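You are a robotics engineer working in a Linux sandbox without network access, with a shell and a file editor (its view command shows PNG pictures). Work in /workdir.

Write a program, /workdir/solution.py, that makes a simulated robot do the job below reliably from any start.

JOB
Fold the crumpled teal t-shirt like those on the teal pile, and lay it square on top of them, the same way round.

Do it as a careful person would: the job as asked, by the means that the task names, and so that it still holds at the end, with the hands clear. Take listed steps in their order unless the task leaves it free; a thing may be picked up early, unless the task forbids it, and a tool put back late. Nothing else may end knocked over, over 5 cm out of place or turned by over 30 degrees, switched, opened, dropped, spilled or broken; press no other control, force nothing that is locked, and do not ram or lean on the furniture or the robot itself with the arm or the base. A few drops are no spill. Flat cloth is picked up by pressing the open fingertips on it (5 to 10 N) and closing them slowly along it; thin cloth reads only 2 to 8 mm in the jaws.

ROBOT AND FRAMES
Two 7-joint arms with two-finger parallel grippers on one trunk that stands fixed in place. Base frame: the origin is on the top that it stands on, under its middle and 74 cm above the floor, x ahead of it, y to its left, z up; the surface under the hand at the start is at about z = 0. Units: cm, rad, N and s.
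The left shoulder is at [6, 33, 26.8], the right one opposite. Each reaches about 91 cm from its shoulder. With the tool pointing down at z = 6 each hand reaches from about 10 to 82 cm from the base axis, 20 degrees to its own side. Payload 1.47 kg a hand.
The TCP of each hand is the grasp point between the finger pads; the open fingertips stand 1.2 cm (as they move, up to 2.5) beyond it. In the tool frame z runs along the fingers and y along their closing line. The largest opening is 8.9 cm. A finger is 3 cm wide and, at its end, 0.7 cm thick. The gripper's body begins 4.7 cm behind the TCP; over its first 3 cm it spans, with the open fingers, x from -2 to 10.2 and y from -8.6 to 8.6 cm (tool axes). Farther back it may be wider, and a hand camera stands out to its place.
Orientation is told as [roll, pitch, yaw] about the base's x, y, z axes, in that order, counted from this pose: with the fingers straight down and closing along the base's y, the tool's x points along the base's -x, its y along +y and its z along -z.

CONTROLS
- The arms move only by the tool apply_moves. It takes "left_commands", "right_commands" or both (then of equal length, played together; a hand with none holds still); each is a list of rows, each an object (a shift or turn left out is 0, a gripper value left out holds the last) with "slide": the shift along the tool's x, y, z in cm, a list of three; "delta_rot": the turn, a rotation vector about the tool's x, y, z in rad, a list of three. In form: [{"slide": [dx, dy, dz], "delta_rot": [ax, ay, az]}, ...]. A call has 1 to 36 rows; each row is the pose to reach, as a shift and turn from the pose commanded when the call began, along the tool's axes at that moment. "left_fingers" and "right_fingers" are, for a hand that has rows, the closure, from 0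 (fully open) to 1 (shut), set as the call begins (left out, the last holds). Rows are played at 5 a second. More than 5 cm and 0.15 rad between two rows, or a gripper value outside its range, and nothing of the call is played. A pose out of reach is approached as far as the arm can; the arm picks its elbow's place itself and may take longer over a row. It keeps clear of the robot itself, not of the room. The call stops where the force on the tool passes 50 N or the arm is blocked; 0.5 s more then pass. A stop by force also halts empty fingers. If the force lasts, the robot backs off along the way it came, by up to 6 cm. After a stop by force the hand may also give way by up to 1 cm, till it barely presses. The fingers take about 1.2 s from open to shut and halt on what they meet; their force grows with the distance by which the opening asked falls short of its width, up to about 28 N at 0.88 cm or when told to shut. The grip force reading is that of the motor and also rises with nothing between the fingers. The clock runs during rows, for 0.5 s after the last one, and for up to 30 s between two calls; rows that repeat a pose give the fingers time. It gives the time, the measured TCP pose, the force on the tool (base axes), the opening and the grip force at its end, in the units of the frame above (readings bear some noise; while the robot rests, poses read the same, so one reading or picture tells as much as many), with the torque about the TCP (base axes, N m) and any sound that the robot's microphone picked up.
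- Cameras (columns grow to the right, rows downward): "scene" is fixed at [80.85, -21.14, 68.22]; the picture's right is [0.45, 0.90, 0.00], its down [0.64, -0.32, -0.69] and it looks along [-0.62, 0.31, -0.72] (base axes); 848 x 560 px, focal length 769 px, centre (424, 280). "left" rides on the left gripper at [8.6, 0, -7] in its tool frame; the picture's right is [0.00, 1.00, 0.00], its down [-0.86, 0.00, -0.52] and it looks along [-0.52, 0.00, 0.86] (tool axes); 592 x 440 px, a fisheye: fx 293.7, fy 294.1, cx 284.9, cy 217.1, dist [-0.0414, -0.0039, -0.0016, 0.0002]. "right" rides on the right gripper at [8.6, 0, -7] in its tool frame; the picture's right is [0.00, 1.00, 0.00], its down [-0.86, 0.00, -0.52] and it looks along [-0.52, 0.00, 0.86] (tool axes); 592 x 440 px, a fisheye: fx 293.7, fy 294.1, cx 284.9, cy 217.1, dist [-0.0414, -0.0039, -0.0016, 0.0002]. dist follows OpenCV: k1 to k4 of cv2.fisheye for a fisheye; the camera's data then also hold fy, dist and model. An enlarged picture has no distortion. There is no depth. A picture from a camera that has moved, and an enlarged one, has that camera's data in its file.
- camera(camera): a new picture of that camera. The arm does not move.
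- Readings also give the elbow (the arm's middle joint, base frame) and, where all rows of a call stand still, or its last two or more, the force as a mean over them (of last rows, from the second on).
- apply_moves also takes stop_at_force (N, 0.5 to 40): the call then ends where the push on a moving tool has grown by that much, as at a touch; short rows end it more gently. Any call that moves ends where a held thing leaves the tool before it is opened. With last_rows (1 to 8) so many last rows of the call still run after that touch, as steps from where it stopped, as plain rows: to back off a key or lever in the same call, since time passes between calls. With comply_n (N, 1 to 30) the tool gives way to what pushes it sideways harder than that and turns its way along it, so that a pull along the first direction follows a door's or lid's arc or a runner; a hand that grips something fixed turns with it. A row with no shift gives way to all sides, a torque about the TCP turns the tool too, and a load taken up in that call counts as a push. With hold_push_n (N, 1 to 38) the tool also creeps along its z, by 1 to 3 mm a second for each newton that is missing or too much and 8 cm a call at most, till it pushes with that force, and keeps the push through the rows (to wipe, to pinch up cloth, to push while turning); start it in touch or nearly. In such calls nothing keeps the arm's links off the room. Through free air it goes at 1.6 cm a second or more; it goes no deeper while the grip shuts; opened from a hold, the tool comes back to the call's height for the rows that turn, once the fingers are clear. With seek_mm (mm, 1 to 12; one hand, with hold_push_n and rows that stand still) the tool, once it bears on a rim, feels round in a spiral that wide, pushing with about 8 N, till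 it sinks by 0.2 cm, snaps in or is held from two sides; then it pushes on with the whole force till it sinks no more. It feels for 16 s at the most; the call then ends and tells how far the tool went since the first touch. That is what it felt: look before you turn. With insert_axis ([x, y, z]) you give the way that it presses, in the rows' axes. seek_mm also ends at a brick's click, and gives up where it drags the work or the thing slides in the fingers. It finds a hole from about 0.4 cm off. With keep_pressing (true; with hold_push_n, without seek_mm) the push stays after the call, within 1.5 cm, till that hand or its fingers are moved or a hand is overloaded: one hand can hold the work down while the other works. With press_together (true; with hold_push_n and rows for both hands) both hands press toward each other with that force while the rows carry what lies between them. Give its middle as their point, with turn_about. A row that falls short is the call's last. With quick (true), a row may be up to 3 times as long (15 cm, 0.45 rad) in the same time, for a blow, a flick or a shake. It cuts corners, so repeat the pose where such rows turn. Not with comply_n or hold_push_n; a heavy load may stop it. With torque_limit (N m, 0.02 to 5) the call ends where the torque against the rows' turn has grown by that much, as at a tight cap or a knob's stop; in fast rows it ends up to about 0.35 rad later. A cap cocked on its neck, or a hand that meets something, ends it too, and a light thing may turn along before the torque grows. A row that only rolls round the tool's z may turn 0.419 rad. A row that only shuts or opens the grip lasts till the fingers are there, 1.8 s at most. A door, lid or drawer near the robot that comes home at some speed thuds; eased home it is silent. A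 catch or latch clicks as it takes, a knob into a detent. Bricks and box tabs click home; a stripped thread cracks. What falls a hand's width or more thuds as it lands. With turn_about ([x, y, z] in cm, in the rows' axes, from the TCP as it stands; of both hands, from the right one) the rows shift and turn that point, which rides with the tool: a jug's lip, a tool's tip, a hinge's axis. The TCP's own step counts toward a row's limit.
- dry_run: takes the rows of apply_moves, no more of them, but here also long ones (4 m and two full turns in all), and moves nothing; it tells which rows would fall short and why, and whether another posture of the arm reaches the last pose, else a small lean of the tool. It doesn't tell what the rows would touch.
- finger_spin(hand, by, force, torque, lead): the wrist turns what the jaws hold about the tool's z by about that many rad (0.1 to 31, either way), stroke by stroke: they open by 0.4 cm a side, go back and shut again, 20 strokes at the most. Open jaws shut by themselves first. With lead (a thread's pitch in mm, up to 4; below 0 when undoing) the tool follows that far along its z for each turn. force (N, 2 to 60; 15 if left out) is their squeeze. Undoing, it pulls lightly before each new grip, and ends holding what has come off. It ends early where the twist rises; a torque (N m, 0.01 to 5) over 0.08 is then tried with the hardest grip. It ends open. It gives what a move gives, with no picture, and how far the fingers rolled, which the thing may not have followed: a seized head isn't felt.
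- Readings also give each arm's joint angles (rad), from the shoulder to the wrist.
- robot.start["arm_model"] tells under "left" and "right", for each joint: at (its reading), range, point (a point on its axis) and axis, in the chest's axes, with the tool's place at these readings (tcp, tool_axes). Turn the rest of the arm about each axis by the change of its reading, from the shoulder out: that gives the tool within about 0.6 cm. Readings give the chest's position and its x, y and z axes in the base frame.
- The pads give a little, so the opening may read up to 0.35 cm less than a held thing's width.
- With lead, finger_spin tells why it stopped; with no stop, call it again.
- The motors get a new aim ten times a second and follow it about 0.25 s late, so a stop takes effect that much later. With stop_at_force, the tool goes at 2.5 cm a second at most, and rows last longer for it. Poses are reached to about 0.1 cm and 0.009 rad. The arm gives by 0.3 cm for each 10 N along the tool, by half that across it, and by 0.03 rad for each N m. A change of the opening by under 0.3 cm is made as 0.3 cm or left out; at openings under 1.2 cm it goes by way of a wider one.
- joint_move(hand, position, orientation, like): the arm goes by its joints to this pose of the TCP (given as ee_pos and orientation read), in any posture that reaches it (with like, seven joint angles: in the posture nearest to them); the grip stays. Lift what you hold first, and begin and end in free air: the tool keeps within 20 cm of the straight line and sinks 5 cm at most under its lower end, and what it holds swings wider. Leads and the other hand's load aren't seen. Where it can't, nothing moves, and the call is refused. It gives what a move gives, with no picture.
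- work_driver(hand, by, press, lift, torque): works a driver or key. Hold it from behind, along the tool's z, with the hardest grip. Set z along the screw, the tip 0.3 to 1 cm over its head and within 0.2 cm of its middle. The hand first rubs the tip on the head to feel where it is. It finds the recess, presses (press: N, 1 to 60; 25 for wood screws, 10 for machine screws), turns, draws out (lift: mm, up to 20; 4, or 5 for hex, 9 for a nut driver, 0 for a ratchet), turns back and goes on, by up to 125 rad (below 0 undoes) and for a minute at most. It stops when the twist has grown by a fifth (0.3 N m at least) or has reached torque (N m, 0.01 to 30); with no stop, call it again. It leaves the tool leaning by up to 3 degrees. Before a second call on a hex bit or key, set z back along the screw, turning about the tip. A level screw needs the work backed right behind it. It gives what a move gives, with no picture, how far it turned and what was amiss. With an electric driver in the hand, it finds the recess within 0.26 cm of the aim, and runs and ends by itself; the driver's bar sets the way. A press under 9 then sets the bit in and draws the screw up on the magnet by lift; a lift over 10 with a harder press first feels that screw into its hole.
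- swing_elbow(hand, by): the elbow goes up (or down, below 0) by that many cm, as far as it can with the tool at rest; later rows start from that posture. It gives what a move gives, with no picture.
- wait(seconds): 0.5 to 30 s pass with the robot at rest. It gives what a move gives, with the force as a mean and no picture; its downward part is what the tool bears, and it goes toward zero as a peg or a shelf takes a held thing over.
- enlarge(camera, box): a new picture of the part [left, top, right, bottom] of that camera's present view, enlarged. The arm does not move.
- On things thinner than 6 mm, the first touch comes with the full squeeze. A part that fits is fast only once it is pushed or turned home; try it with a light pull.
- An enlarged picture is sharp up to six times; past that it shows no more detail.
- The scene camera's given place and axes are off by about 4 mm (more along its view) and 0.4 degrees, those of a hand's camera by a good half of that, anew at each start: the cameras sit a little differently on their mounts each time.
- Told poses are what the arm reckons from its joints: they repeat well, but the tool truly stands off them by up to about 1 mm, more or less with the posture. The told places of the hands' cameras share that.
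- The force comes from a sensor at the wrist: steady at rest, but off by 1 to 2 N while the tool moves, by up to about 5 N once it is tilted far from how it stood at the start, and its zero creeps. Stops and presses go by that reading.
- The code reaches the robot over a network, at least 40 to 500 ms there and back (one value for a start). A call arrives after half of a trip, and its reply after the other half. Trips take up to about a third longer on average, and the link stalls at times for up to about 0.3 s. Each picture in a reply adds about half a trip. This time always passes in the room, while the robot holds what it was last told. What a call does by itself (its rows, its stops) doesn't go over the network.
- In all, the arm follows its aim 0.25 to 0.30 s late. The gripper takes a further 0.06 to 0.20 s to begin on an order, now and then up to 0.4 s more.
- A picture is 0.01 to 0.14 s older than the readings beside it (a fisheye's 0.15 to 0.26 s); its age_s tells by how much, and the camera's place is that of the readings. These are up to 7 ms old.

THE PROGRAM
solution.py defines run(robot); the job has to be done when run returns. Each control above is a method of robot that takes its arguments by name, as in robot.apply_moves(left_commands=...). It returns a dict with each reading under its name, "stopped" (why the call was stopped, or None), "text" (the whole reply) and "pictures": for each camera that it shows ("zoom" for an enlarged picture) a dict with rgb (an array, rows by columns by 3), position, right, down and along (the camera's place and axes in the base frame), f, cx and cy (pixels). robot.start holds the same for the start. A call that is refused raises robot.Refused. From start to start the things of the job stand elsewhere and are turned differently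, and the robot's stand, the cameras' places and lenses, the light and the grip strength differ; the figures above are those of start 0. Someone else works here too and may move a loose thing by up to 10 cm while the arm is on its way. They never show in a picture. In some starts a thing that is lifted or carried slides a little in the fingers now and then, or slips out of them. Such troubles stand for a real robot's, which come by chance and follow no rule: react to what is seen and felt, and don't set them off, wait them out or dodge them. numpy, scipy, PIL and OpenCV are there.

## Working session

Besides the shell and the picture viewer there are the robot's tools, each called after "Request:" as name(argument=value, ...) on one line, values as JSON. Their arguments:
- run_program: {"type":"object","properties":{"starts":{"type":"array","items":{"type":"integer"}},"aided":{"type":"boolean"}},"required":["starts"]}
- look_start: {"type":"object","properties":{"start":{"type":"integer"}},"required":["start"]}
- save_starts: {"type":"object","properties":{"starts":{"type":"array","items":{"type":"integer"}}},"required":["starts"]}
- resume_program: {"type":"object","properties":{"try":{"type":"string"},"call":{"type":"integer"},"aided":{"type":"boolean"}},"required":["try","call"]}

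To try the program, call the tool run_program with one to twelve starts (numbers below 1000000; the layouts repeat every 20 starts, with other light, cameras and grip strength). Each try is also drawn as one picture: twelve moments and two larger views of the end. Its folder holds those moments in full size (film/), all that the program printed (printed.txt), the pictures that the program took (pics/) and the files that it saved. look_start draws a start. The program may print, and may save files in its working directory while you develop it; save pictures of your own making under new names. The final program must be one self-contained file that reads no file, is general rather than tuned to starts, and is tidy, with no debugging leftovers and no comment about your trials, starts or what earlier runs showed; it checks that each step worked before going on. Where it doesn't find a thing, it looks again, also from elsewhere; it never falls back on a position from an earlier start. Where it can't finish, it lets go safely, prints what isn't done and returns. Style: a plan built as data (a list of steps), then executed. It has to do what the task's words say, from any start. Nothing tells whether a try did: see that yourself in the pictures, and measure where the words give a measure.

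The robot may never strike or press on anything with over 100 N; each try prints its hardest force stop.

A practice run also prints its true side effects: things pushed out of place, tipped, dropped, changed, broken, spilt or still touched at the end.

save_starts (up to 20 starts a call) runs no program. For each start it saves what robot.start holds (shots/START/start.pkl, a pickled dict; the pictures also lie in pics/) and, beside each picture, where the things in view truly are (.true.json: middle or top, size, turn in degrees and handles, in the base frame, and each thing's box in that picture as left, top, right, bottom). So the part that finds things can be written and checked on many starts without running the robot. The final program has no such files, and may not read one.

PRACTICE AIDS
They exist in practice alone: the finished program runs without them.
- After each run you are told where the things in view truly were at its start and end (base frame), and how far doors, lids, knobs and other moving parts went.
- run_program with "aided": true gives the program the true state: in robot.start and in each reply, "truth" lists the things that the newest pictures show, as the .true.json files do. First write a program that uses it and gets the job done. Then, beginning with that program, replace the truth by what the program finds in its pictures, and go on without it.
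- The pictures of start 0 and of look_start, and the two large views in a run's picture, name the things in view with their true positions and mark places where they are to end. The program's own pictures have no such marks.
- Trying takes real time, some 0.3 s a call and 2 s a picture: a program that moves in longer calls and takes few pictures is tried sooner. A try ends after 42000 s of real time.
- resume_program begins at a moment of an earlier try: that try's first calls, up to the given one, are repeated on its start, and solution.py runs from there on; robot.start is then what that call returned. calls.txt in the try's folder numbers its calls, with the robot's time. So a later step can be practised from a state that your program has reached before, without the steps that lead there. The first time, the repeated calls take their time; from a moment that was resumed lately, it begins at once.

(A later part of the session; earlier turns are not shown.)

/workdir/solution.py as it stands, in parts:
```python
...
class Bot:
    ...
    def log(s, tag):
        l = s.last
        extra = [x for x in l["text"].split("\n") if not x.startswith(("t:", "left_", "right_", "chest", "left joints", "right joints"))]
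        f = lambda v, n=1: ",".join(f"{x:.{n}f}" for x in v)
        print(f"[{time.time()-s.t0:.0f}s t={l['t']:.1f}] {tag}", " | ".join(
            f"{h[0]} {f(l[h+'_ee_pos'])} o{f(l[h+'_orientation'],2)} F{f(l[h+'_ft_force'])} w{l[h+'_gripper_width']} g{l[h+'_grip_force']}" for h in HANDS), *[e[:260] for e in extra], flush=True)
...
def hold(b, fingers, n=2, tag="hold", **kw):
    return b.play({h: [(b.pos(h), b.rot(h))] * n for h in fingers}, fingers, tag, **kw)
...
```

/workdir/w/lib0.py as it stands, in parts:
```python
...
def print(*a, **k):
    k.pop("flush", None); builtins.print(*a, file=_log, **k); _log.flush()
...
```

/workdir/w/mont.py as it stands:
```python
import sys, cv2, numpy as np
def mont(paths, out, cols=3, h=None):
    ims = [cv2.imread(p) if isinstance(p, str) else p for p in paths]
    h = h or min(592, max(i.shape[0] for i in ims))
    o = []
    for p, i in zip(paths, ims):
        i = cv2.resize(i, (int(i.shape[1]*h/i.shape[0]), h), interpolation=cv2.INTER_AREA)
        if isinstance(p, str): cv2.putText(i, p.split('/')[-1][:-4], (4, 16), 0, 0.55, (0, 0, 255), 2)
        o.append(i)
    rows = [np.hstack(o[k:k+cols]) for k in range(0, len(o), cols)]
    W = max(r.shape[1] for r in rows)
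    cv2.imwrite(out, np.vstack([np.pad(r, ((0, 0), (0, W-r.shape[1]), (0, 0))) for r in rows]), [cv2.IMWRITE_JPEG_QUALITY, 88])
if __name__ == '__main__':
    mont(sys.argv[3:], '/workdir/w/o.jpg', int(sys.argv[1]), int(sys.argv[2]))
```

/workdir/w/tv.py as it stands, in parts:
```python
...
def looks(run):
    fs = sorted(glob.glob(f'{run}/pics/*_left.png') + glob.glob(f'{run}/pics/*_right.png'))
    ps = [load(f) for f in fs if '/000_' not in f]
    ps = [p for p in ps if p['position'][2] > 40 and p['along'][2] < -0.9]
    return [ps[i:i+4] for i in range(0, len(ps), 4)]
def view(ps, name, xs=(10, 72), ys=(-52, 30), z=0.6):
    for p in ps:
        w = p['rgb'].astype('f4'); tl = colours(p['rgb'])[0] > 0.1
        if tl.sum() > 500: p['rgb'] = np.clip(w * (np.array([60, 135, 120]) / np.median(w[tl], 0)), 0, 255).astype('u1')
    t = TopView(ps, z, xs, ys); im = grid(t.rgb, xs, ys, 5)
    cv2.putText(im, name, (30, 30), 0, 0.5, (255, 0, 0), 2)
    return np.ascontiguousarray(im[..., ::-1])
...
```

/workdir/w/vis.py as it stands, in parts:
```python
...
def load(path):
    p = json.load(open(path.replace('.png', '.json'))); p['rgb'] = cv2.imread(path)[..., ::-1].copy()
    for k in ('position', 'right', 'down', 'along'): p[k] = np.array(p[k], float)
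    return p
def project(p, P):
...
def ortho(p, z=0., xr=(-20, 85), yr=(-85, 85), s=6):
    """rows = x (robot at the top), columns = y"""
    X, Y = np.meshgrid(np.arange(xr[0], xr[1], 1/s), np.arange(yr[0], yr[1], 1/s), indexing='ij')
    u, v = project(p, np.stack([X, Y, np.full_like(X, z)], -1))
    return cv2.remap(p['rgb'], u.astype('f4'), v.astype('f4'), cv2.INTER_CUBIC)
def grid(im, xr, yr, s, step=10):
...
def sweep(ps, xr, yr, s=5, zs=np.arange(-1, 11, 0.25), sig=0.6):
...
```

View /workdir/w/o.jpg

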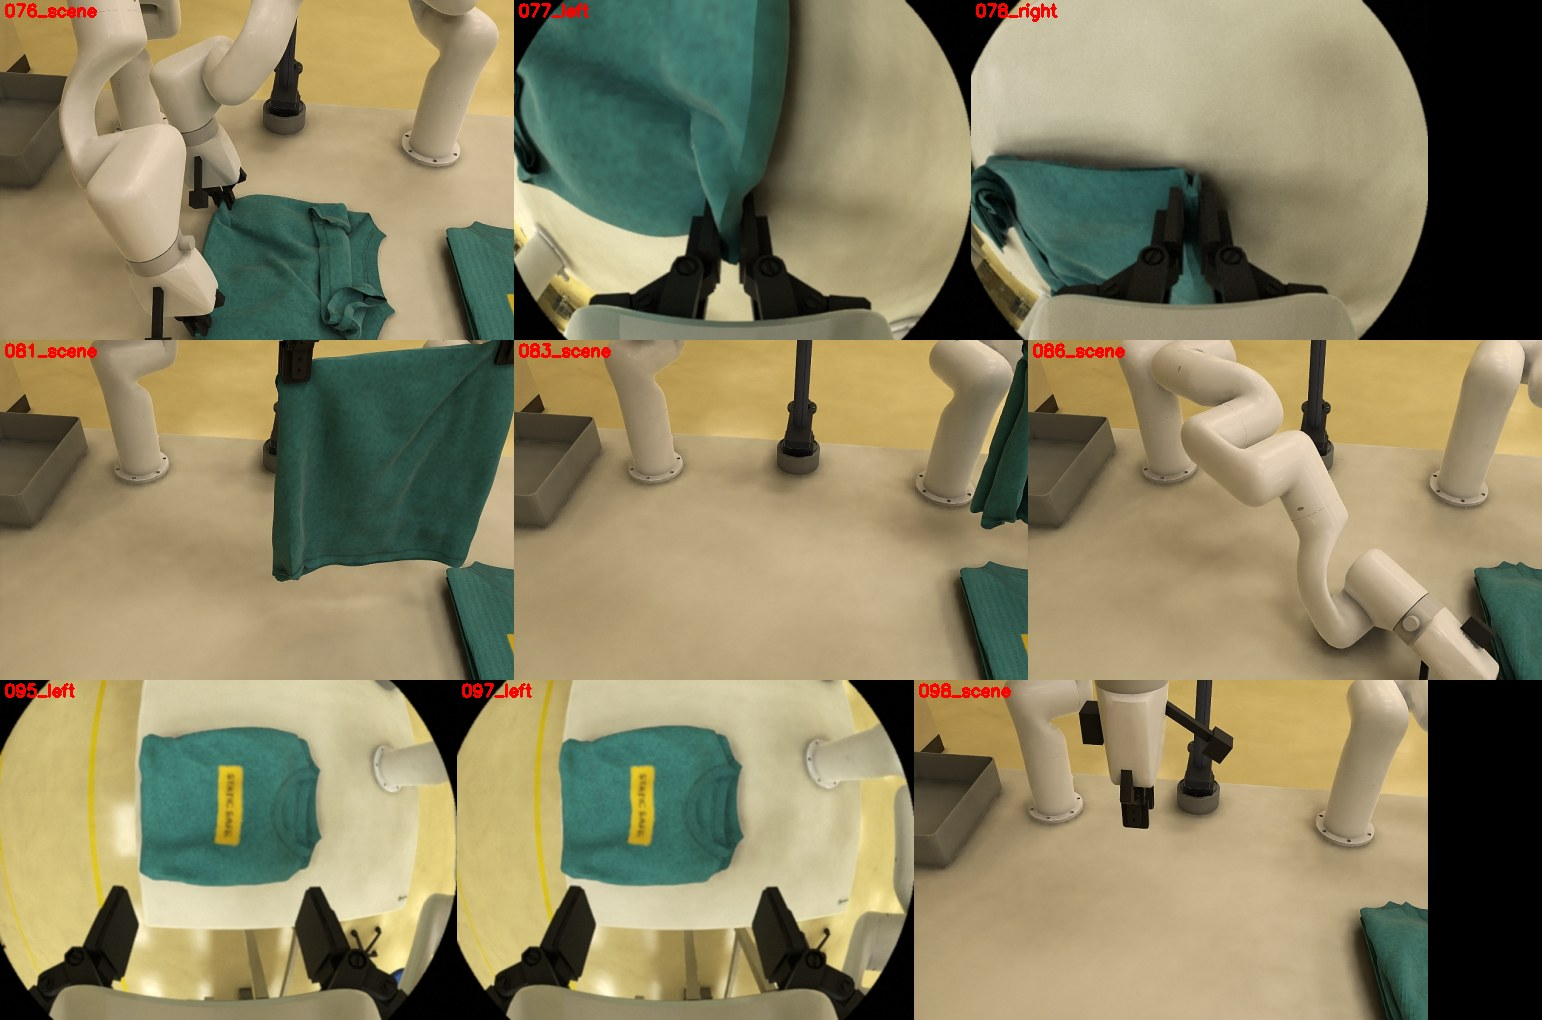

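```bash
cd /workdir; grep -o "stopped in row.*" runs/017_start30/log.txt | head -2; cat runs/017_start30/printed.txt | tail -5; cat > w/pv.py <<'EOF'
"""pv.py runs... : the pile at the end, top view and heights"""
import sys, glob, os, numpy as np, cv2
sys.path.insert(0,'/workdir/w')
from vis import load, grid, save, sweep
import vis
from mont import mont
def pile_view(run, c=(47,45)):
    ps = [load(f) for f in sorted(glob.glob(f'{run}/pics/*_left.png'))[-2:]]
    xr, yr, s = (c[0]-25, c[0]+25), (c[1]-22, c[1]+22), 8
    z, q, X, Y = sweep(ps, xr, yr, s=4, zs=np.arange(-1, 12, 0.2), sig=0.8)
    z = cv2.medianBlur(z.astype('f4'), 5); z = cv2.resize(z, None, fx=2, fy=2)
    X, Y = np.meshgrid(np.arange(xr[0], xr[1], 1/s), np.arange(yr[0], yr[1], 1/s), indexing='ij')
    u, v = vis.project(ps[0], np.stack([X, Y, 0*z+6], -1)); im = cv2.remap(ps[0]['rgb'], u.astype('f4'), v.astype('f4'), cv2.INTER_CUBIC)
    hm = cv2.applyColorMap(np.clip(z/10*255, 0, 255).astype('u1'), cv2.COLORMAP_TURBO)
    box = np.array([[-18.6,-14.3],[18.6,-14.3],[18.6,14.3],[-18.6,14.3]]); a=np.radians(1); box = box@np.array([[np.cos(a),np.sin(a)],[-np.sin(a),np.cos(a)]])
    pts = ((box + [25,22])*s)[:, ::-1].astype('i4')
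    im = np.ascontiguousarray(grid(im, xr, yr, s)[..., ::-1])
    for i in (im, hm): cv2.polylines(i, [pts], True, (255,255,255), 1)
    cv2.putText(im, os.path.basename(run), (30, 30), 0, 0.5, (0, 0, 255), 2)
    return np.hstack([im, hm])
if __name__ == '__main__':
    mont([pile_view(r) for r in sys.argv[1:]], '/workdir/w/o.jpg', 2, 400)
EOF
python w/pv.py runs/017_start30; cp w/o.jpg w/o1.jpg; python - <<'EOF'
import cv2
a=cv2.imread('/workdir/runs/017_start30/film.png'); print(a.shape)
b=cv2.imread('/workdir/w/o1.jpg')
h=a.shape[0]; e=a[int(h*0.58):]; e=cv2.resize(e,(1400,int(e.shape[0]*1400/e.shape[1])))
import numpy as np
b=cv2.resize(b,None,fx=1.4,fy=1.4)
cv2.imwrite('/workdir/w/o.jpg',np.vstack([e,np.pad(b,((0,0),(0,1400-b.shape[1]),(0,0)))]))
EOF
```

```text
stopped in row 25 (right hand): the force on the tool passed its limit at 50 N (the readings are from after the stop); the commanded pose is now the measured one
(1000, 1280, 3)
```

View /workdir/w/o.jpg

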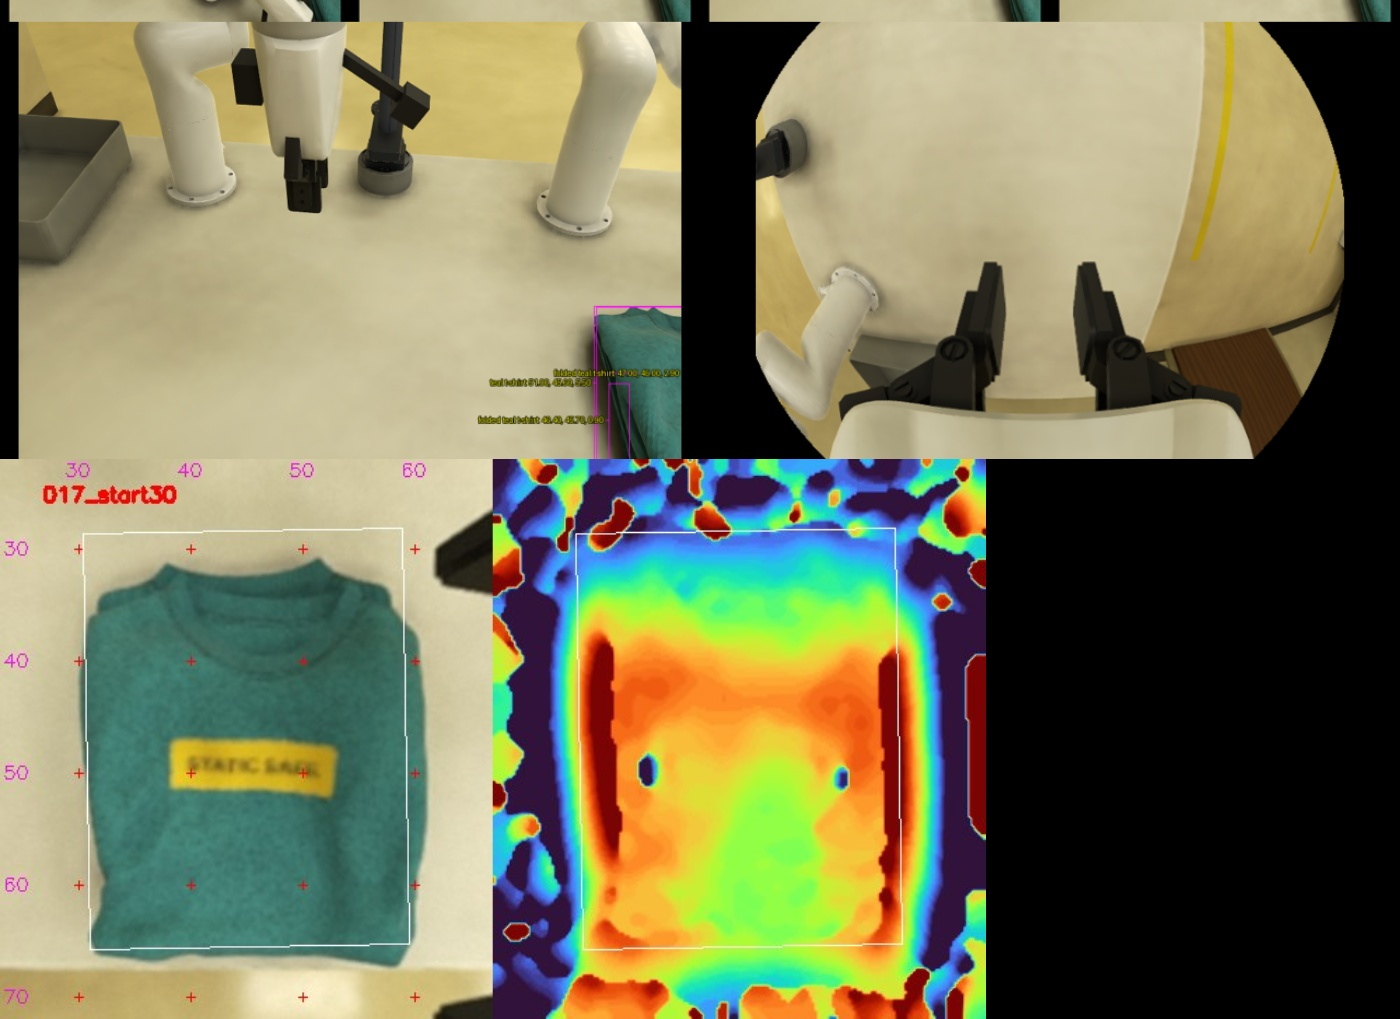

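```bash
cd /workdir; python - <<'EOF'
import numpy as np, sys, glob, json
from scipy.spatial.transform import Rotation as Rot
R=Rot.from_euler('xyz',[-1.27,-0.84,2.20]).as_matrix()@np.diag([-1,1,-1]); p=np.array([60.8,30.7,7.1])
print('tool z',R[:,2].round(2),'camera',(p+R@[8.6,0,-7]).round(1))
sys.path.insert(0,'w')
from vis import *
from mont import mont
ims=[]
for s in (5,17):
    fs=[f for f in sorted(glob.glob(f'runs/010_start{s}/pics/*.png')) if 'zoom' not in f]
    print(s,[(f.split('/')[-1], load(f)['position'].round().tolist()) for f in fs])
    print([ (t['name'],t['centre'],t.get('yaw'),t.get('own_corners')) for t in json.load(open(f'shots/{s}/pics/000_scene.true.json'))['things']])
    for f in [fs[2]]+fs[3:5]:
        ims.append(np.ascontiguousarray(grid(ortho(load(f),0,(-20,110),(-80,80),3),(-20,110),(-80,80),3,20)[...,::-1]))
mont(ims,'w/o.jpg',3)
EOF
```

```text
tool z [ 0.64  0.74 -0.2 ] camera [59.7 20.9  2.1]
5 [('000_left.png', [34.0, 18.0, 34.0]), ('000_right.png', [26.0, -19.0, 41.0]), ('000_scene.png', [-8.0, -35.0, 70.0]), ('002_left.png', [42.0, 14.0, 50.0]), ('003_right.png', [42.0, -28.0, 50.0]), ('005_left.png', [42.0, 22.0, 50.0]), ('006_right.png', [43.0, -20.0, 50.0]), ('009_left.png', [35.0, 18.0, 50.0]), ('010_right.png', [34.0, -24.0, 50.0]), ('012_right.png', [26.0, -7.0, 38.0]), ('015_right.png', [26.0, 1.0, 38.0]), ('019_right.png', [32.0, -3.0, 38.0])]
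[('teal t-shirt', [25.7, -3.0, 2.0], None, [[35.5, -11.9, 0.2], [35.2, -6.7, 0.2], [32.3, -8.4, 0.5], [32.8, -2.0, 6.8]]), ('folded teal t-shirt', [58.0, 33.9, 2.9], 46.0, None), ('folded teal t-shirt', [58.0, 34.8, 0.9], 44.0, None)]
17 [('000_left.png', [33.0, 20.0, 32.0]), ('000_right.png', [35.0, -16.0, 36.0]), ('000_scene.png', [7.0, 38.0, 62.0]), ('002_left.png', [43.0, 14.0, 50.0]), ('003_right.png', [42.0, -28.0, 50.0]), ('005_left.png', [42.0, 22.0, 50.0]), ('006_right.png', [42.0, -20.0, 49.0]), ('009_left.png', [35.0, 18.0, 49.0]), ('010_right.png', [34.0, -24.0, 50.0]), ('012_right.png', [46.0, -3.0, 38.0]), ('015_right.png', [46.0, 6.0, 38.0]), ('019_right.png', [47.0, 5.0, 38.0])]
[('teal t-shirt', [45.8, 1.5, 2.0], None, [[57.7, -4.1, 0.2], [55.9, 0.8, 0.2], [53.7, -1.7, 0.5], [52.2, 4.5, 6.8]])]
```

View /workdir/w/o.jpg

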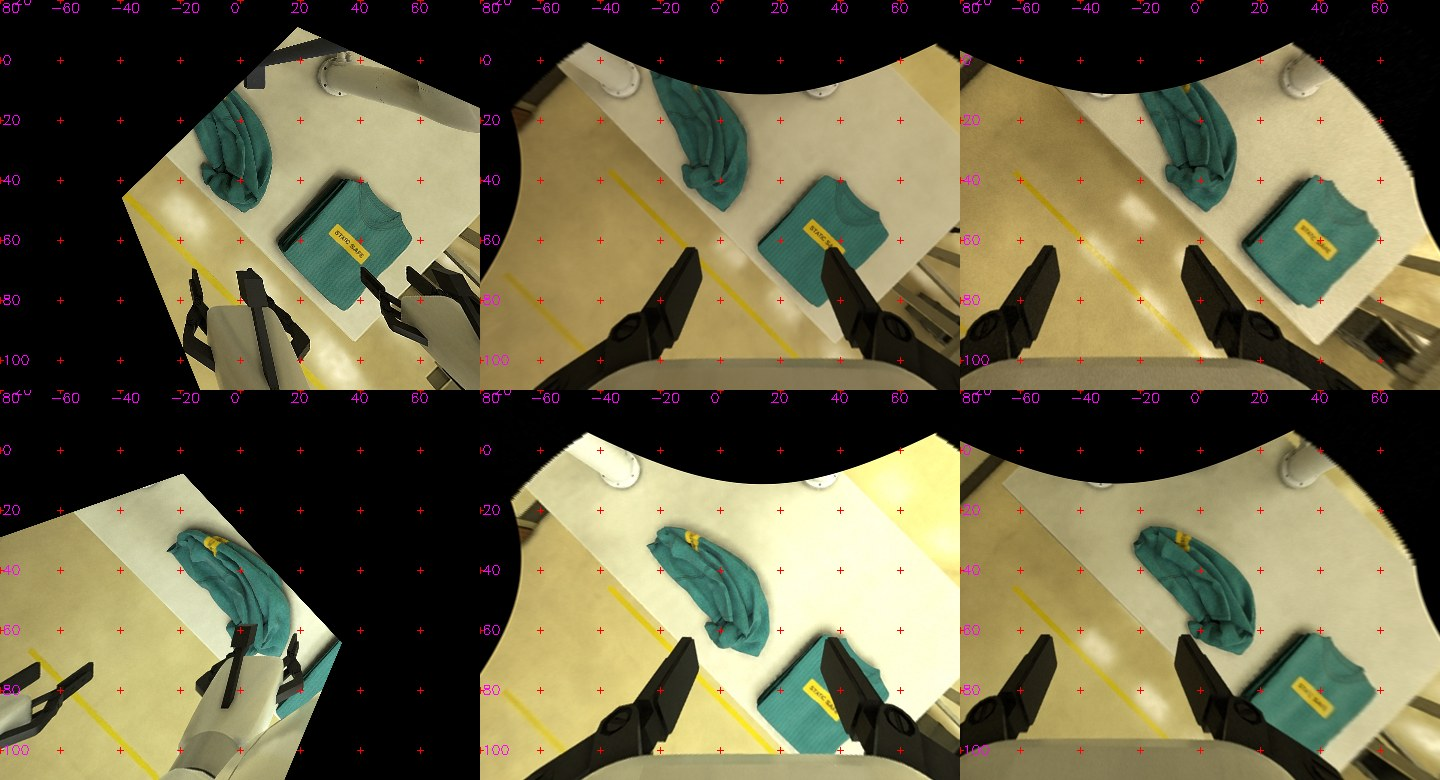

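```bash
cd /workdir; python - <<'EOF'
import numpy as np, sys, glob, json, time
sys.path.insert(0,'w')
from vis import *
from mont import mont
ims=[]
for s,c in ((10,(47,-3)),(12,None)):
    th=json.load(open(f'shots/{s}/pics/000_scene.true.json'))['things'][0]; c=th['centre']; print(th['own_corners'])
    fs=sorted(glob.glob(f'runs/010_start{s}/pics/*.png'))
    print([(f.split('/')[-1], load(f)['position'].round().tolist()) for f in fs])
    ps=[load(f) for f in fs if 'right' in f][-3:]
    xr,yr=(c[0]-15,c[0]+18),(c[1]-30,c[1]+28)
    t=time.time(); z,q,X,Y=sweep(ps,xr,yr,s=4,sig=0.5); print(time.time()-t)
    z=cv2.medianBlur(z.astype('f4'),5); z=cv2.resize(z,None,fx=3,fy=3); X=cv2.resize(X,None,fx=3,fy=3); Y=cv2.resize(Y,None,fx=3,fy=3)
    u,v=project(ps[1],np.stack([X,Y,cv2.GaussianBlur(z,(0,0),6)],-1)); im=cv2.remap(ps[1]['rgb'],u.astype('f4'),v.astype('f4'),cv2.INTER_CUBIC)
    im=np.clip(im*1.6,0,255).astype('u1')
    im=np.ascontiguousarray(grid(im,xr,yr,12)[...,::-1]); hm=cv2.applyColorMap(np.clip(z/10*255,0,255).astype('u1'),cv2.COLORMAP_TURBO)
    for i in (im,hm):
        for p in th['own_corners']: cv2.circle(i,(int((p[1]-yr[0])*12),int((p[0]-xr[0])*12)),4,(255,255,255),1)
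    ims+=[im,hm]
mont(ims,'w/o.jpg',2)
EOF
```

```text
[[58.3, 0.7, 0.2], [53.9, 3.4, 0.2], [53.7, 0.1, 0.5], [48.7, 4.2, 6.8]]
[('000_left.png', [35.0, 17.0, 34.0]), ('000_right.png', [36.0, -14.0, 33.0]), ('000_scene.png', [120.0, 15.0, 80.0]), ('002_left.png', [43.0, 14.0, 50.0]), ('003_right.png', [42.0, -28.0, 50.0]), ('005_left.png', [42.0, 22.0, 49.0]), ('006_right.png', [42.0, -20.0, 50.0]), ('009_left.png', [35.0, 18.0, 49.0]), ('010_right.png', [34.0, -24.0, 50.0]), ('012_right.png', [46.0, -6.0, 38.0]), ('013_zoom.png', [46.0, -6.0, 38.0]), ('015_right.png', [46.0, 2.0, 38.0]), ('016_zoom.png', [46.0, 2.0, 38.0]), ('019_right.png', [50.0, -1.0, 38.0]), ('020_zoom.png', [50.0, -1.0, 38.0])]
0.2350625991821289
[[56.6, 0.2, 0.2], [52.4, 3.2, 0.2], [51.9, -0.1, 0.5], [47.2, 4.3, 6.8]]
[('000_left.png', [33.0, 21.0, 39.0]), ('000_right.png', [33.0, -21.0, 34.0]), ('000_scene.png', [75.0, 3.0, 75.0]), ('002_left.png', [43.0, 14.0, 50.0]), ('003_right.png', [42.0, -28.0, 50.0]), ('005_left.png', [43.0, 22.0, 50.0]), ('006_right.png', [42.0, -20.0, 50.0]), ('009_left.png', [34.0, 18.0, 50.0]), ('010_right.png', [35.0, -24.0, 50.0]), ('012_right.png', [44.0, -6.0, 38.0]), ('013_zoom.png', [44.0, -6.0, 38.0]), ('015_right.png', [44.0, 1.0, 38.0]), ('016_zoom.png', [44.0, 1.0, 38.0]), ('019_right.png', [45.0, 1.0, 38.0]), ('020_zoom.png', [45.0, 1.0, 38.0])]
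0.22142887115478516
```

View /workdir/w/o.jpg

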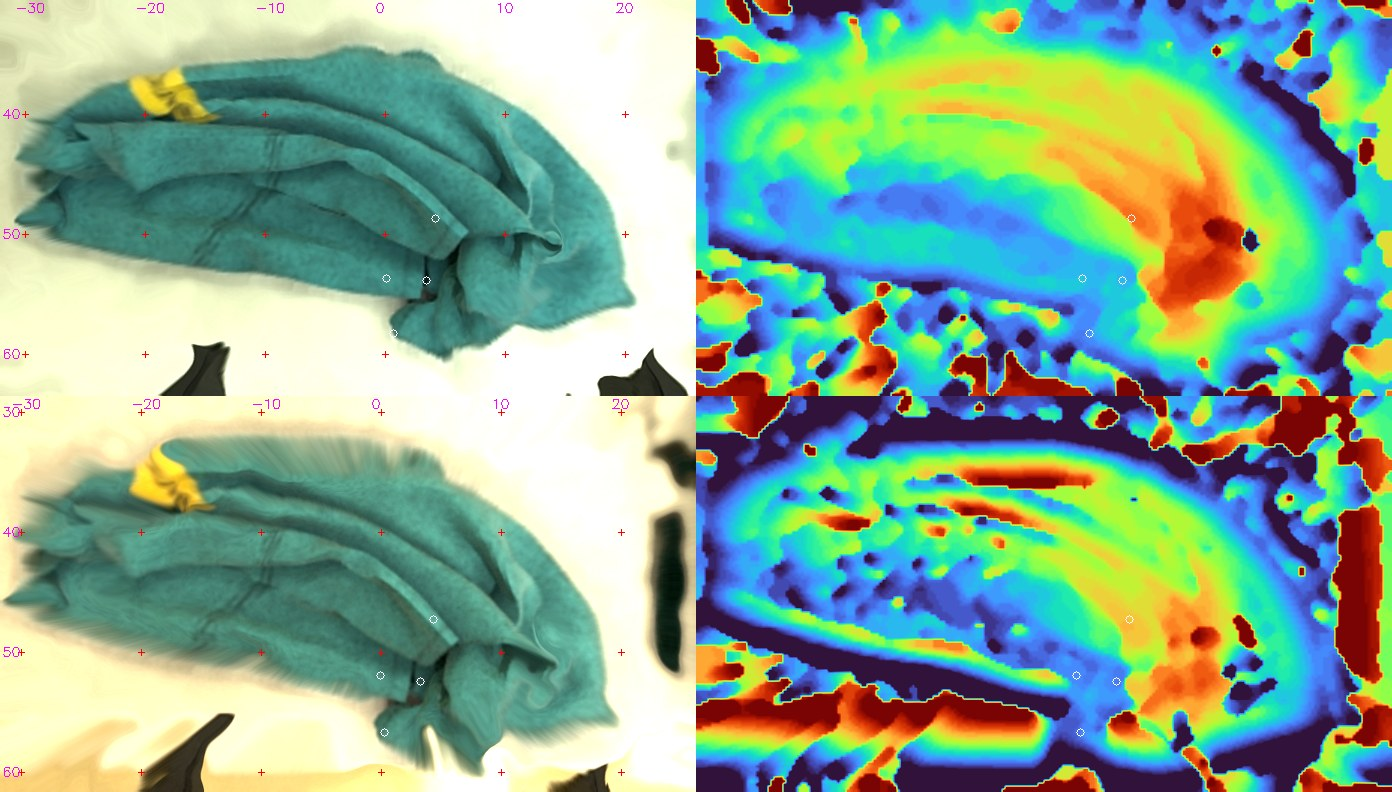

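```bash
mkdir -p /workdir/src; cd /workdir/src; cat > a_head.py <<'EOF'
"""Fold the crumpled teal t-shirt and lay it square on the teal pile.

The shirt is hung up by a cuff and the hem corner below it, and laid face down beside the pile.
Both sides are folded in and the hem is folded up. The packet is then lifted by its fold, which
turns it face up as it is laid on the pile. Lengths are in cm, in the base frame.
"""
from dataclasses import dataclass

import cv2
import numpy as np
from scipy.spatial.transform import Rotation


class Trouble(Exception):
    """A step did not work."""


EOF
cat > b_poses.py <<'EOF'
# ------------------------------------------------------------------ poses
HANDS = ("left", "right")
SIDE = {"left": 1, "right": -1}
SHOULDER = {hand: np.array([6.0, 33.0 * side, 26.8]) for hand, side in SIDE.items()}
EASY_POSTURE = {"left": [0.5, -0.4, -0.1, 2.1, 0.2, 1.3, -1.2], "right": [0.2, -0.4, -0.2, 2.1, 0.0, 1.5, -1.5]}
DOWN = np.diag([-1.0, 1.0, -1.0])              # the tool's axes at zero roll, pitch and yaw
UP = np.array([0.0, 0.0, 1.0])
CAMERA = np.array([8.6, 0.0, -7.0])            # in the tool frame
WIDEST = 8.9
TIPS = 2.5                                     # shut fingertips beyond the TCP
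ARM = 62.5                                     # from shoulder to wrist, nearly straight
HAND_BALLS = np.array([[0, 0, 0, 3], [0, 3, -8, 4.5], [0, -3, -8, 4.5], [*CAMERA, 2.3], [0, 0, -17, 5.5]])


def unit(v):
    return np.asarray(v, float) / np.linalg.norm(v)


def left_of(v):
    return np.array([-v[1], v[0]])


def heading(v):
    return np.arctan2(v[1], v[0])


def xyz(xy, z):
    return np.array([xy[0], xy[1], z], float)


def turn(rotvec):
    return Rotation.from_rotvec(rotvec).as_matrix()


def upright(yaw):
    return turn(UP * yaw) @ DOWN


def closing_along(hand, line):
    """Upright axes whose fingers close along a level line, in the range that the wrist likes."""
    yaw = (heading(line) - np.pi / 2) * SIDE[hand] % np.pi
    return upright(yaw * SIDE[hand])


def lean(axes, toward, angle):
    """Tip the fingers toward a level direction."""
    return turn(np.cross(unit(xyz(toward, 0)), UP) * angle) @ axes


def strain(hand, tcp, axes):
    """How far from the shoulder the wrist has to be for this pose."""
    way = tcp - 24.7 * axes[:, 2] - SHOULDER[hand]
    along = way @ axes[:, 2]
    return np.hypot(along, np.linalg.norm(way - along * axes[:, 2]) - 7.6)


def tips_at(hand, point, axes, toward=None):
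    """The pose with the shut fingertips at a point, leaning outward as far as reach demands."""
    toward = point - SHOULDER[hand] if toward is None else toward
    for angle in np.arange(0, 1.1, 0.02):
        leaning = lean(axes, toward, angle)
        tcp = point - TIPS * leaning[:, 2]
        if strain(hand, tcp, leaning) <= ARM:
            break
    return tcp, leaning


def pinch_pose(hand, xy, axes, opening, floor):
    """The pose with the open fingertips astride a place and the lowest of them at a height."""
    sideways = left_of(axes[:2, 1])
    sideways = sideways * np.sign(sideways @ (xy - SHOULDER[hand][:2]))
    _, axes = tips_at(hand, xyz(xy, floor + 0.5), axes, sideways)
    beyond = np.interp(opening, [2.7, 4.0, 5.3, 7.1, WIDEST], [TIPS, 2.4, 2.25, 1.85, 1.2])
    drop = abs(axes[2, 1]) * (opening / 2 + 0.5) + abs(axes[2, 0]) * 1.2
    return xyz(xy, floor + drop) - beyond * axes[:, 2], axes


def rows_through(starts, ways, step):
    """Cut each hand's way into equally many rows that are short enough to be played."""
    rows = {hand: [starts[hand]] for hand in ways}
    for goals in zip(*ways.values()):
        legs = {}
        for hand, (tcp, axes) in zip(ways, goals):
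            here, now = rows[hand][-1]
            legs[hand] = here, now, tcp - here, Rotation.from_matrix(axes @ now.T).as_rotvec()
        count = max(max(np.linalg.norm(shift) / step, np.linalg.norm(spin) / 0.13) for _, _, shift, spin in legs.values())
        for part in np.linspace(0, 1, int(count) + 2)[1:]:
            for hand, (here, now, shift, spin) in legs.items():
                rows[hand].append((here + shift * part, turn(spin * part) @ now))
    return {hand: way[1:] for hand, way in rows.items()}


def hand_gap(one, other):
    """The free space between two hands in these poses."""
    a, b = (tcp + HAND_BALLS[:, :3] @ axes.T for tcp, axes in (one, other))
    return (np.linalg.norm(a[:, None] - b, axis=2) - HAND_BALLS[:, 3] - HAND_BALLS[:, 3:]).min()


@dataclass
class Frame:
    """Level axes on the table: u across the shirt, v along it toward its collar."""
    origin: np.ndarray
    u: np.ndarray

    @property
    def v(self):
        return left_of(self.u)

    def place(self, a, b):
        return self.origin + a * self.u + b * self.v

    def local(self, xy):
        return (xy - self.origin) @ np.column_stack([self.u, self.v])

    def axes(self, hand):
        """Upright, closing along u, with the camera on the side of the other hand."""
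        return upright(heading(self.u) + SIDE[hand] * np.pi / 2)


EOF
cat > c_arms.py <<'EOF'
# ------------------------------------------------------------------ arms
class Arms:
    """The robot's controls in terms of base-frame poses, with a watch on what the hands hold."""

    def __init__(self, robot):
        self.robot = robot
        self.state = robot.start
        self.holding = set()

    def pose(self, hand):
        angles = self.state[hand + "_orientation"]
        return np.array(self.state[hand + "_ee_pos"], float), Rotation.from_euler("xyz", angles).as_matrix() @ DOWN

    def tips(self, hand):
        tcp, axes = self.pose(hand)
        return tcp + TIPS * axes[:, 2]

    def has_cloth(self, hand):
        return self.state[hand + "_gripper_width"] > 0.1

    def play(self, rows, opening=None):
        """One call of apply_moves; rows maps hands to lists of poses."""
        poses = [rows.get(hand) or [self.pose(hand)] * max(map(len, rows.values())) for hand in HANDS]
        gap_now = hand_gap(*map(self.pose, HANDS))
        if min(map(hand_gap, *poses)) < min(0.5, gap_now - 0.1):
            raise Trouble("the hands would meet")
        call = {}
        for hand, way in rows.items():
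            tcp, axes = self.pose(hand)
            call[hand + "_commands"] = [{"slide": (axes.T @ (p - tcp)).tolist(),
                                         "delta_rot": Rotation.from_matrix(axes.T @ r).as_rotvec().tolist()} for p, r in way]
            if opening is not None:
                call[hand + "_fingers"] = 1 - opening / WIDEST
        self.state = self.robot.apply_moves(**call)
        lost = {hand for hand in self.holding if not self.has_cloth(hand)}
        self.holding -= lost
        if lost:
            raise Trouble("the cloth slipped out of the " + " and ".join(sorted(lost)) + " hand")
        if self.state["stopped"]:
            raise Trouble("a move was stopped: " + str(self.state["stopped"]))

    def move(self, ways, opening=None, step=4.5, rest=0):
        """Take the hands through their lists of poses; a row that falls short is passed over."""
        misses = 0
        while True:
            rows = rows_through({hand: self.pose(hand) for hand in ways}, ways, step)
            rows = {hand: way + way[-1:] * rest for hand, way in rows.items()}
            count = len(next(iter(rows.values())))
            self.play({hand: way[:36] for hand, way in rows.items()}, opening)
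            done = min(count, 36)
            if "out of reach" in self.state["text"]:
                misses += 1
                off = np.max([[np.linalg.norm(p - self.pose(hand)[0]) for p, _ in way[:36]] for hand, way in rows.items()], 0)
                done = len(off) - np.argmin(off[::-1])
                if off.min() > 3 or misses > 5:
                    raise Trouble("a pose is out of reach")
            if done >= count - rest:
                return
            ways = {hand: way[done:count - rest] for hand, way in rows.items()}
            opening, step = None, step + 0.1

    def grip(self, hands, opening, rows):
        self.play({hand: [self.pose(hand)] * rows for hand in hands}, opening)

    def unwind(self, hand):
        """Bring an empty hand whose wrist has flipped over back to an easy posture."""
        joints = self.state[hand + "_joint angles"]
        if abs(joints[4]) > 1.6 or joints[5] < 0:
            tcp, axes = self.pose(hand)
            way = tcp[:2] - SHOULDER[hand][:2]
            tcp = xyz(SHOULDER[hand][:2] + unit(way) * np.clip(np.linalg.norm(way), 35, 55), np.clip(tcp[2], 25, 40))
            self.move({hand: [(tcp, axes)]})
            self.state = self.robot.joint_move(hand=hand, position=tcp.tolist(), like=EASY_POSTURE[hand],
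                                               orientation=[0, 0, SIDE[hand] * np.pi / 2])

    def picture(self, hand):
        return self.robot.camera(camera=hand)["pictures"][hand]

    def close_up(self, hand, point, half):
        """An enlarged picture of what lies within `half` of a point."""
        whole = self.picture(hand)
        u, v = project(whole, point)
        size = half * whole["f"] / np.linalg.norm(point - whole["position"])
        box = np.clip([u - size, v - size, u + size, v + size], 0, whole["rgb"].shape[1::-1] * 2)
        return self.robot.enlarge(camera=hand, box=box.astype(int).tolist())["pictures"]["zoom"]

    def hover(self, spots, frame, height=38):
        """Hold the open hands' cameras over places on the table, as near as they reach."""
        ways = {}
        for hand, spot in spots.items():
            self.unwind(hand)
            axes = lean(frame.axes(hand), -SIDE[hand] * frame.v, 0.35)
            tcp = xyz(spot - (axes @ CAMERA)[:2], height)
            while strain(hand, tcp, axes) > ARM - 1:
                tcp = tcp - xyz(unit((tcp - SHOULDER[hand])[:2]), 0)
            ways[hand] = [(tcp, axes)]
        self.move(ways, WIDEST, rest=1)

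    def look(self, spots, frame):
        self.hover(spots, frame)
        return [self.picture(hand) for hand in spots]

    def run(self, steps):
        for step in steps:
            step.do(self)


@dataclass
class Move:
    """Take the hands through lists of poses."""
    ways: dict
    opening: float = None
    step: float = 4.5
    rest: int = 0

    def do(self, arms):
        arms.move(self.ways, self.opening, self.step, self.rest)


@dataclass
class Pinch:
    """Come down on the cloth and shut the fingers; an empty hand tries again, lower and wider."""
    spots: dict                                # hand: (place, tool axes)
    opening: float
    floor: float = 0.05                        # the height of the lowest fingertip
    deeper: float = 0.15

    def do(self, arms):
        for attempt in range(3):
            opening, floor = self.opening + attempt, self.floor - attempt * self.deeper
            poses = {hand: pinch_pose(hand, xy, axes, opening, floor)
                     for hand, (xy, axes) in self.spots.items() if hand not in arms.holding}
            if attempt:
                arms.grip(poses, opening, 1)
            arms.move({hand: [(tcp + 5 * UP, axes)] for hand, (tcp, axes) in poses.items()}, opening)
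            arms.move({hand: [pose] for hand, pose in poses.items()}, step=3)
            arms.grip(poses, 0, 5)
            caught = [hand for hand in poses if arms.has_cloth(hand)]
            weak = [hand for hand in caught if arms.state[hand + "_grip_force"] < 15]
            if weak:
                arms.grip(weak, 0, 3)
            arms.holding |= set(caught)
            if len(caught) == len(poses):
                return
        raise Trouble("the fingers did not catch the cloth")


@dataclass
class Release:
    """Open the fingers a little, draw them out of the cloth and rise."""
    hands: tuple = HANDS

    def do(self, arms):
        arms.holding -= set(self.hands)
        arms.grip(self.hands, 3.1, 2)
        poses = {hand: arms.pose(hand) for hand in self.hands}
        arms.move({hand: [(tcp - 4 * axes[:, 2] + rise * UP, axes) for rise in (0.5, 8)] for hand, (tcp, axes) in poses.items()})


EOF
cat > d_see.py <<'EOF'
# ------------------------------------------------------------------ pictures
CELL = 0.2                                     # cm per cell of a top view


def project(pic, points):
    """Pixel places of base-frame points; those out of view land far outside."""
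    d = np.asarray(points, float) - pic["position"]
    x, y, z = d @ pic["right"], d @ pic["down"], d @ pic["along"]
    if pic.get("model") == "fisheye":
        r = np.hypot(x, y) + 1e-9
        angle = np.arctan2(r, z)
        scale, hidden = angle * np.polyval([*pic["dist"][::-1], 1], angle ** 2) / r, angle > 0.95
    else:
        scale, hidden = 1 / np.maximum(z, 1), z < 1
    u = pic["cx"] + pic["f"] * x * scale
    v = pic["cy"] + pic.get("fy", pic["f"]) * y * scale
    return np.where(hidden, -1e4, u).astype("f4"), np.where(hidden, -1e4, v).astype("f4")


def free_of_hand(pic):
    """The part of a hand camera's picture that its own open gripper leaves free."""
    v, u = np.indices(pic["rgb"].shape[:2])
    across, down = abs(u - pic["cx"]) / pic["f"], (v - pic["cy"]) / pic["f"]
    finger = (across > 0.28) & (down > 0.1 + np.maximum(across - 0.55, 0) * 1.7)
    return ~finger & (down < 0.52)


def cells(low, high, size):
    return np.dstack(np.meshgrid(np.arange(low[0], high[0], size), np.arange(low[1], high[1], size), indexing="ij"))


def at_height(xy, z):
    return np.concatenate([xy, np.full_like(xy[..., :1], z)], -1)


class TopView:
    """Pictures laid on a level plane, each place taken from the camera most nearly above it."""
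    LOW, HIGH = np.array([-20.0, -85.0]), np.array([115.0, 90.0])

    def __init__(self, pics, z):
        self.xy = cells(self.LOW, self.HIGH, CELL)
        slant = np.full(self.xy.shape[:2], np.inf)
        self.rgb = np.zeros(slant.shape + (3,), "u1")
        for pic in pics:
            u, v = project(pic, at_height(self.xy, z))
            off = np.linalg.norm(self.xy - pic["position"][:2], axis=2) / (pic["position"][2] - z)
            better = (cv2.remap(free_of_hand(pic).astype("u1"), u, v, cv2.INTER_NEAREST) > 0) & (off < slant)
            slant[better] = off[better]
            self.rgb[better] = cv2.remap(pic["rgb"], u, v, cv2.INTER_CUBIC, borderMode=cv2.BORDER_REPLICATE)[better]
        self.seen = np.isfinite(slant)
        r, g, b = np.moveaxis(np.log(cv2.GaussianBlur(self.rgb.astype("f4"), (0, 0), 0.7) + 6), 2, 0)
        self.teal = (g - r > 0.38) & (b - r > 0.22)
        self.yellow = np.minimum(r, g) - b > 0.7

    def blobs(self):
        """The teal things in view, largest first."""
        near_teal = cv2.morphologyEx(self.teal.astype("u1"), cv2.MORPH_CLOSE, disc(4)) > 0
        cloth = self.teal | (near_teal & cv2.dilate(self.yellow.astype("u1"), disc(0.8)).astype(bool))
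        cloth = cv2.morphologyEx(cloth.astype("u1"), cv2.MORPH_OPEN, disc(0.2))
        contours, _ = cv2.findContours(cloth, cv2.RETR_EXTERNAL, cv2.CHAIN_APPROX_NONE)
        found = [Blob(self, contour) for contour in contours if cv2.contourArea(contour) * CELL ** 2 > 120]
        return sorted(found, key=lambda blob: -blob.area)


def disc(radius):
    return cv2.getStructuringElement(cv2.MORPH_ELLIPSE, (2 * round(radius / CELL) + 1,) * 2)


class Blob:
    """One teal thing in a top view."""

    def __init__(self, view, contour):
        self.contour = contour
        self.mask = cv2.drawContours(np.zeros(view.seen.shape, "u1"), [contour], 0, 1, cv2.FILLED)
        self.outline = view.LOW + contour[:, 0, ::-1] * CELL
        self.points = view.xy[self.mask > 0]
        self.print = view.xy[(self.mask > 0) & view.yellow]
        self.middle = self.points.mean(0)
        self.area = len(self.points) * CELL ** 2
        self.print_area = len(self.print) * CELL ** 2
        self.whole = view.seen[cv2.dilate(self.mask, disc(0.6)) > 0].all()
        self.box = cv2.boxPoints(cv2.minAreaRect(self.outline.astype("f4"))).astype(float)
        self.fill = self.area / np.prod(np.linalg.norm(self.box[1:3] - self.box[:2], axis=1))

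    def notches(self):
        """The outline's bays, deepest first, as (depth, one rim, the other rim, bottom)."""
        hull = np.sort(cv2.convexHull(self.contour, returnPoints=False)[:, 0])
        bays = []
        for i, j in zip(hull, np.roll(hull, -1)):
            shore = np.roll(self.outline, -i, 0)[:(j - i) % len(self.outline) + 1]
            if np.linalg.norm(shore[-1] - shore[0]) > 1:
                depth = abs((shore - shore[0]) @ left_of(unit(shore[-1] - shore[0])))
                bays.append((depth.max(), shore[0], shore[-1], shore[depth.argmax()]))
        return sorted(bays, key=lambda bay: -bay[0])


def relief(pics, middle, half, blur):
    """Heights around a place from the parallax between pictures: (places, heights)."""
    size, levels = 0.125, np.arange(-1, 13, 0.2)
    xy = cells(middle - half, middle + half, size)

    def smooth(image, cm):
        return cv2.GaussianBlur(image, (0, 0), cm / size)

    greys = [cv2.GaussianBlur(np.log(pic["rgb"].astype("f4").sum(2) + 20), (0, 0), 1) for pic in pics]
    match = []
    for z in levels:
        laid = [cv2.remap(grey, *project(pic, at_height(xy, z)), cv2.INTER_LINEAR) for pic, grey in zip(pics, greys)]
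        laid = [image - smooth(image, 0.5) for image in laid]
        laid = [image / np.sqrt(smooth(image ** 2, 0.5) + 1e-5) for image in laid]
        match.append(smooth(sum(a * b for i, a in enumerate(laid) for b in laid[:i]), blur))
    return xy, cv2.medianBlur(levels[np.argmax(match, 0)].astype("f4"), 5)


EOF
cat > dev0.py <<'EOF'
# ---- development harness
import os, re, time, builtins, json
START = int((re.findall(r"start(\d+)", os.getcwd()) or [0])[0])
_log = open("log.txt", "a")
def print(*a, **k):
    builtins.print(*a, file=_log); _log.flush()
class Spy:
    def __init__(s, r): s.r = r; s.start = r.start; s.Refused = r.Refused; s.t0 = time.time(); s.n = 0; s.truth = {}; s.note(r.start)
    def note(s, l):
        for t in l.get("truth") or []: s.truth.setdefault(t["name"], {}); s.truth[t["name"]][t["centre"][2] > 2.5 if "folded" in t["name"] else 0] = t
    def __getattr__(s, name):
        def call(**k):
            l = getattr(s.r, name)(**k); s.n += 1; s.note(l)
            if name in ("apply_moves", "joint_move", "wait", "swing_elbow"):
                extra = [x for x in l["text"].split("\n") if not x.startswith(("t:", "left_", "right_", "chest", "left joints", "right joints"))]
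                f = lambda v, n=1: ",".join(f"{x:.{n}f}" for x in v)
                print(f"#{s.n} t={l['t']:.0f} {name[:5]}", " | ".join(
                    f"{f(l[h+'_ee_pos'])} o{f(l[h+'_orientation'],2)} F{f(l[h+'_ft_force'])} w{l[h+'_gripper_width']} g{l[h+'_grip_force']:.0f} j{f(l[h+'_joint angles'][4:])}" for h in HANDS), *[e[:260] for e in extra])
            return l
        return call
def truth(robot, tag=""):
    t = robot.truth.get("teal t-shirt", {}).get(0); p = robot.truth.get("folded teal t-shirt", {}).get(True)
    if t: print("   TRUTH", tag, t["own_corners"], "neck", t["neck"], "open", t["lies_open"], "top", t["top_z"], "pile", p and (p["centre"], p["yaw"]))
def save_pics(name, pics):
    import pickle; pickle.dump(pics, open(name + ".pkl", "wb"))
EOF
cat > ../w/e.py <<'EOF'
def run(robot):
    robot = Spy(robot); arms = Arms(robot); base = Frame(np.zeros(2), np.array([1., 0]))
    pics = arms.look({"left": np.array([45., 34]), "right": np.array([45., -14])}, base); save_pics("survey", pics)
    truth(robot)
    t = robot.truth["teal t-shirt"][0]; p = robot.truth["folded teal t-shirt"][True]
    c = np.array(p["centre"][:2]); a = np.radians(p["yaw"] - 90); f = Frame(c, np.array([np.cos(a), np.sin(a)])); h = np.array(t["centre"][:2])
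    pics = arms.look({"left": c - 4 * f.u, "right": h - 12 * f.v}, f) + arms.look({"left": c + 4 * f.u}, f); save_pics("pile", pics)
    cuff = np.array(t["own_corners"][3]); 
    pics = arms.look({"left": cuff[:2] + 3 * f.u, "right": h - 40 * f.v}, f); save_pics("heap", pics)
    pics = []
    for d in (5, 0, -5):
        arms.hover({"left": cuff[:2] + d * f.u + 2 * f.v * (d == 0)}, f, 26); pics.append(arms.close_up("left", cuff - [0, 0, 2], 9))
    save_pics("cuff", pics); truth(robot); save_pics("truth", robot.truth)
EOF
cd ..; cat src/[a-d]_*.py src/dev0.py w/e.py > solution.py; python -c "import ast;ast.parse(open('solution.py').read())"
```

```text
(no output)
```

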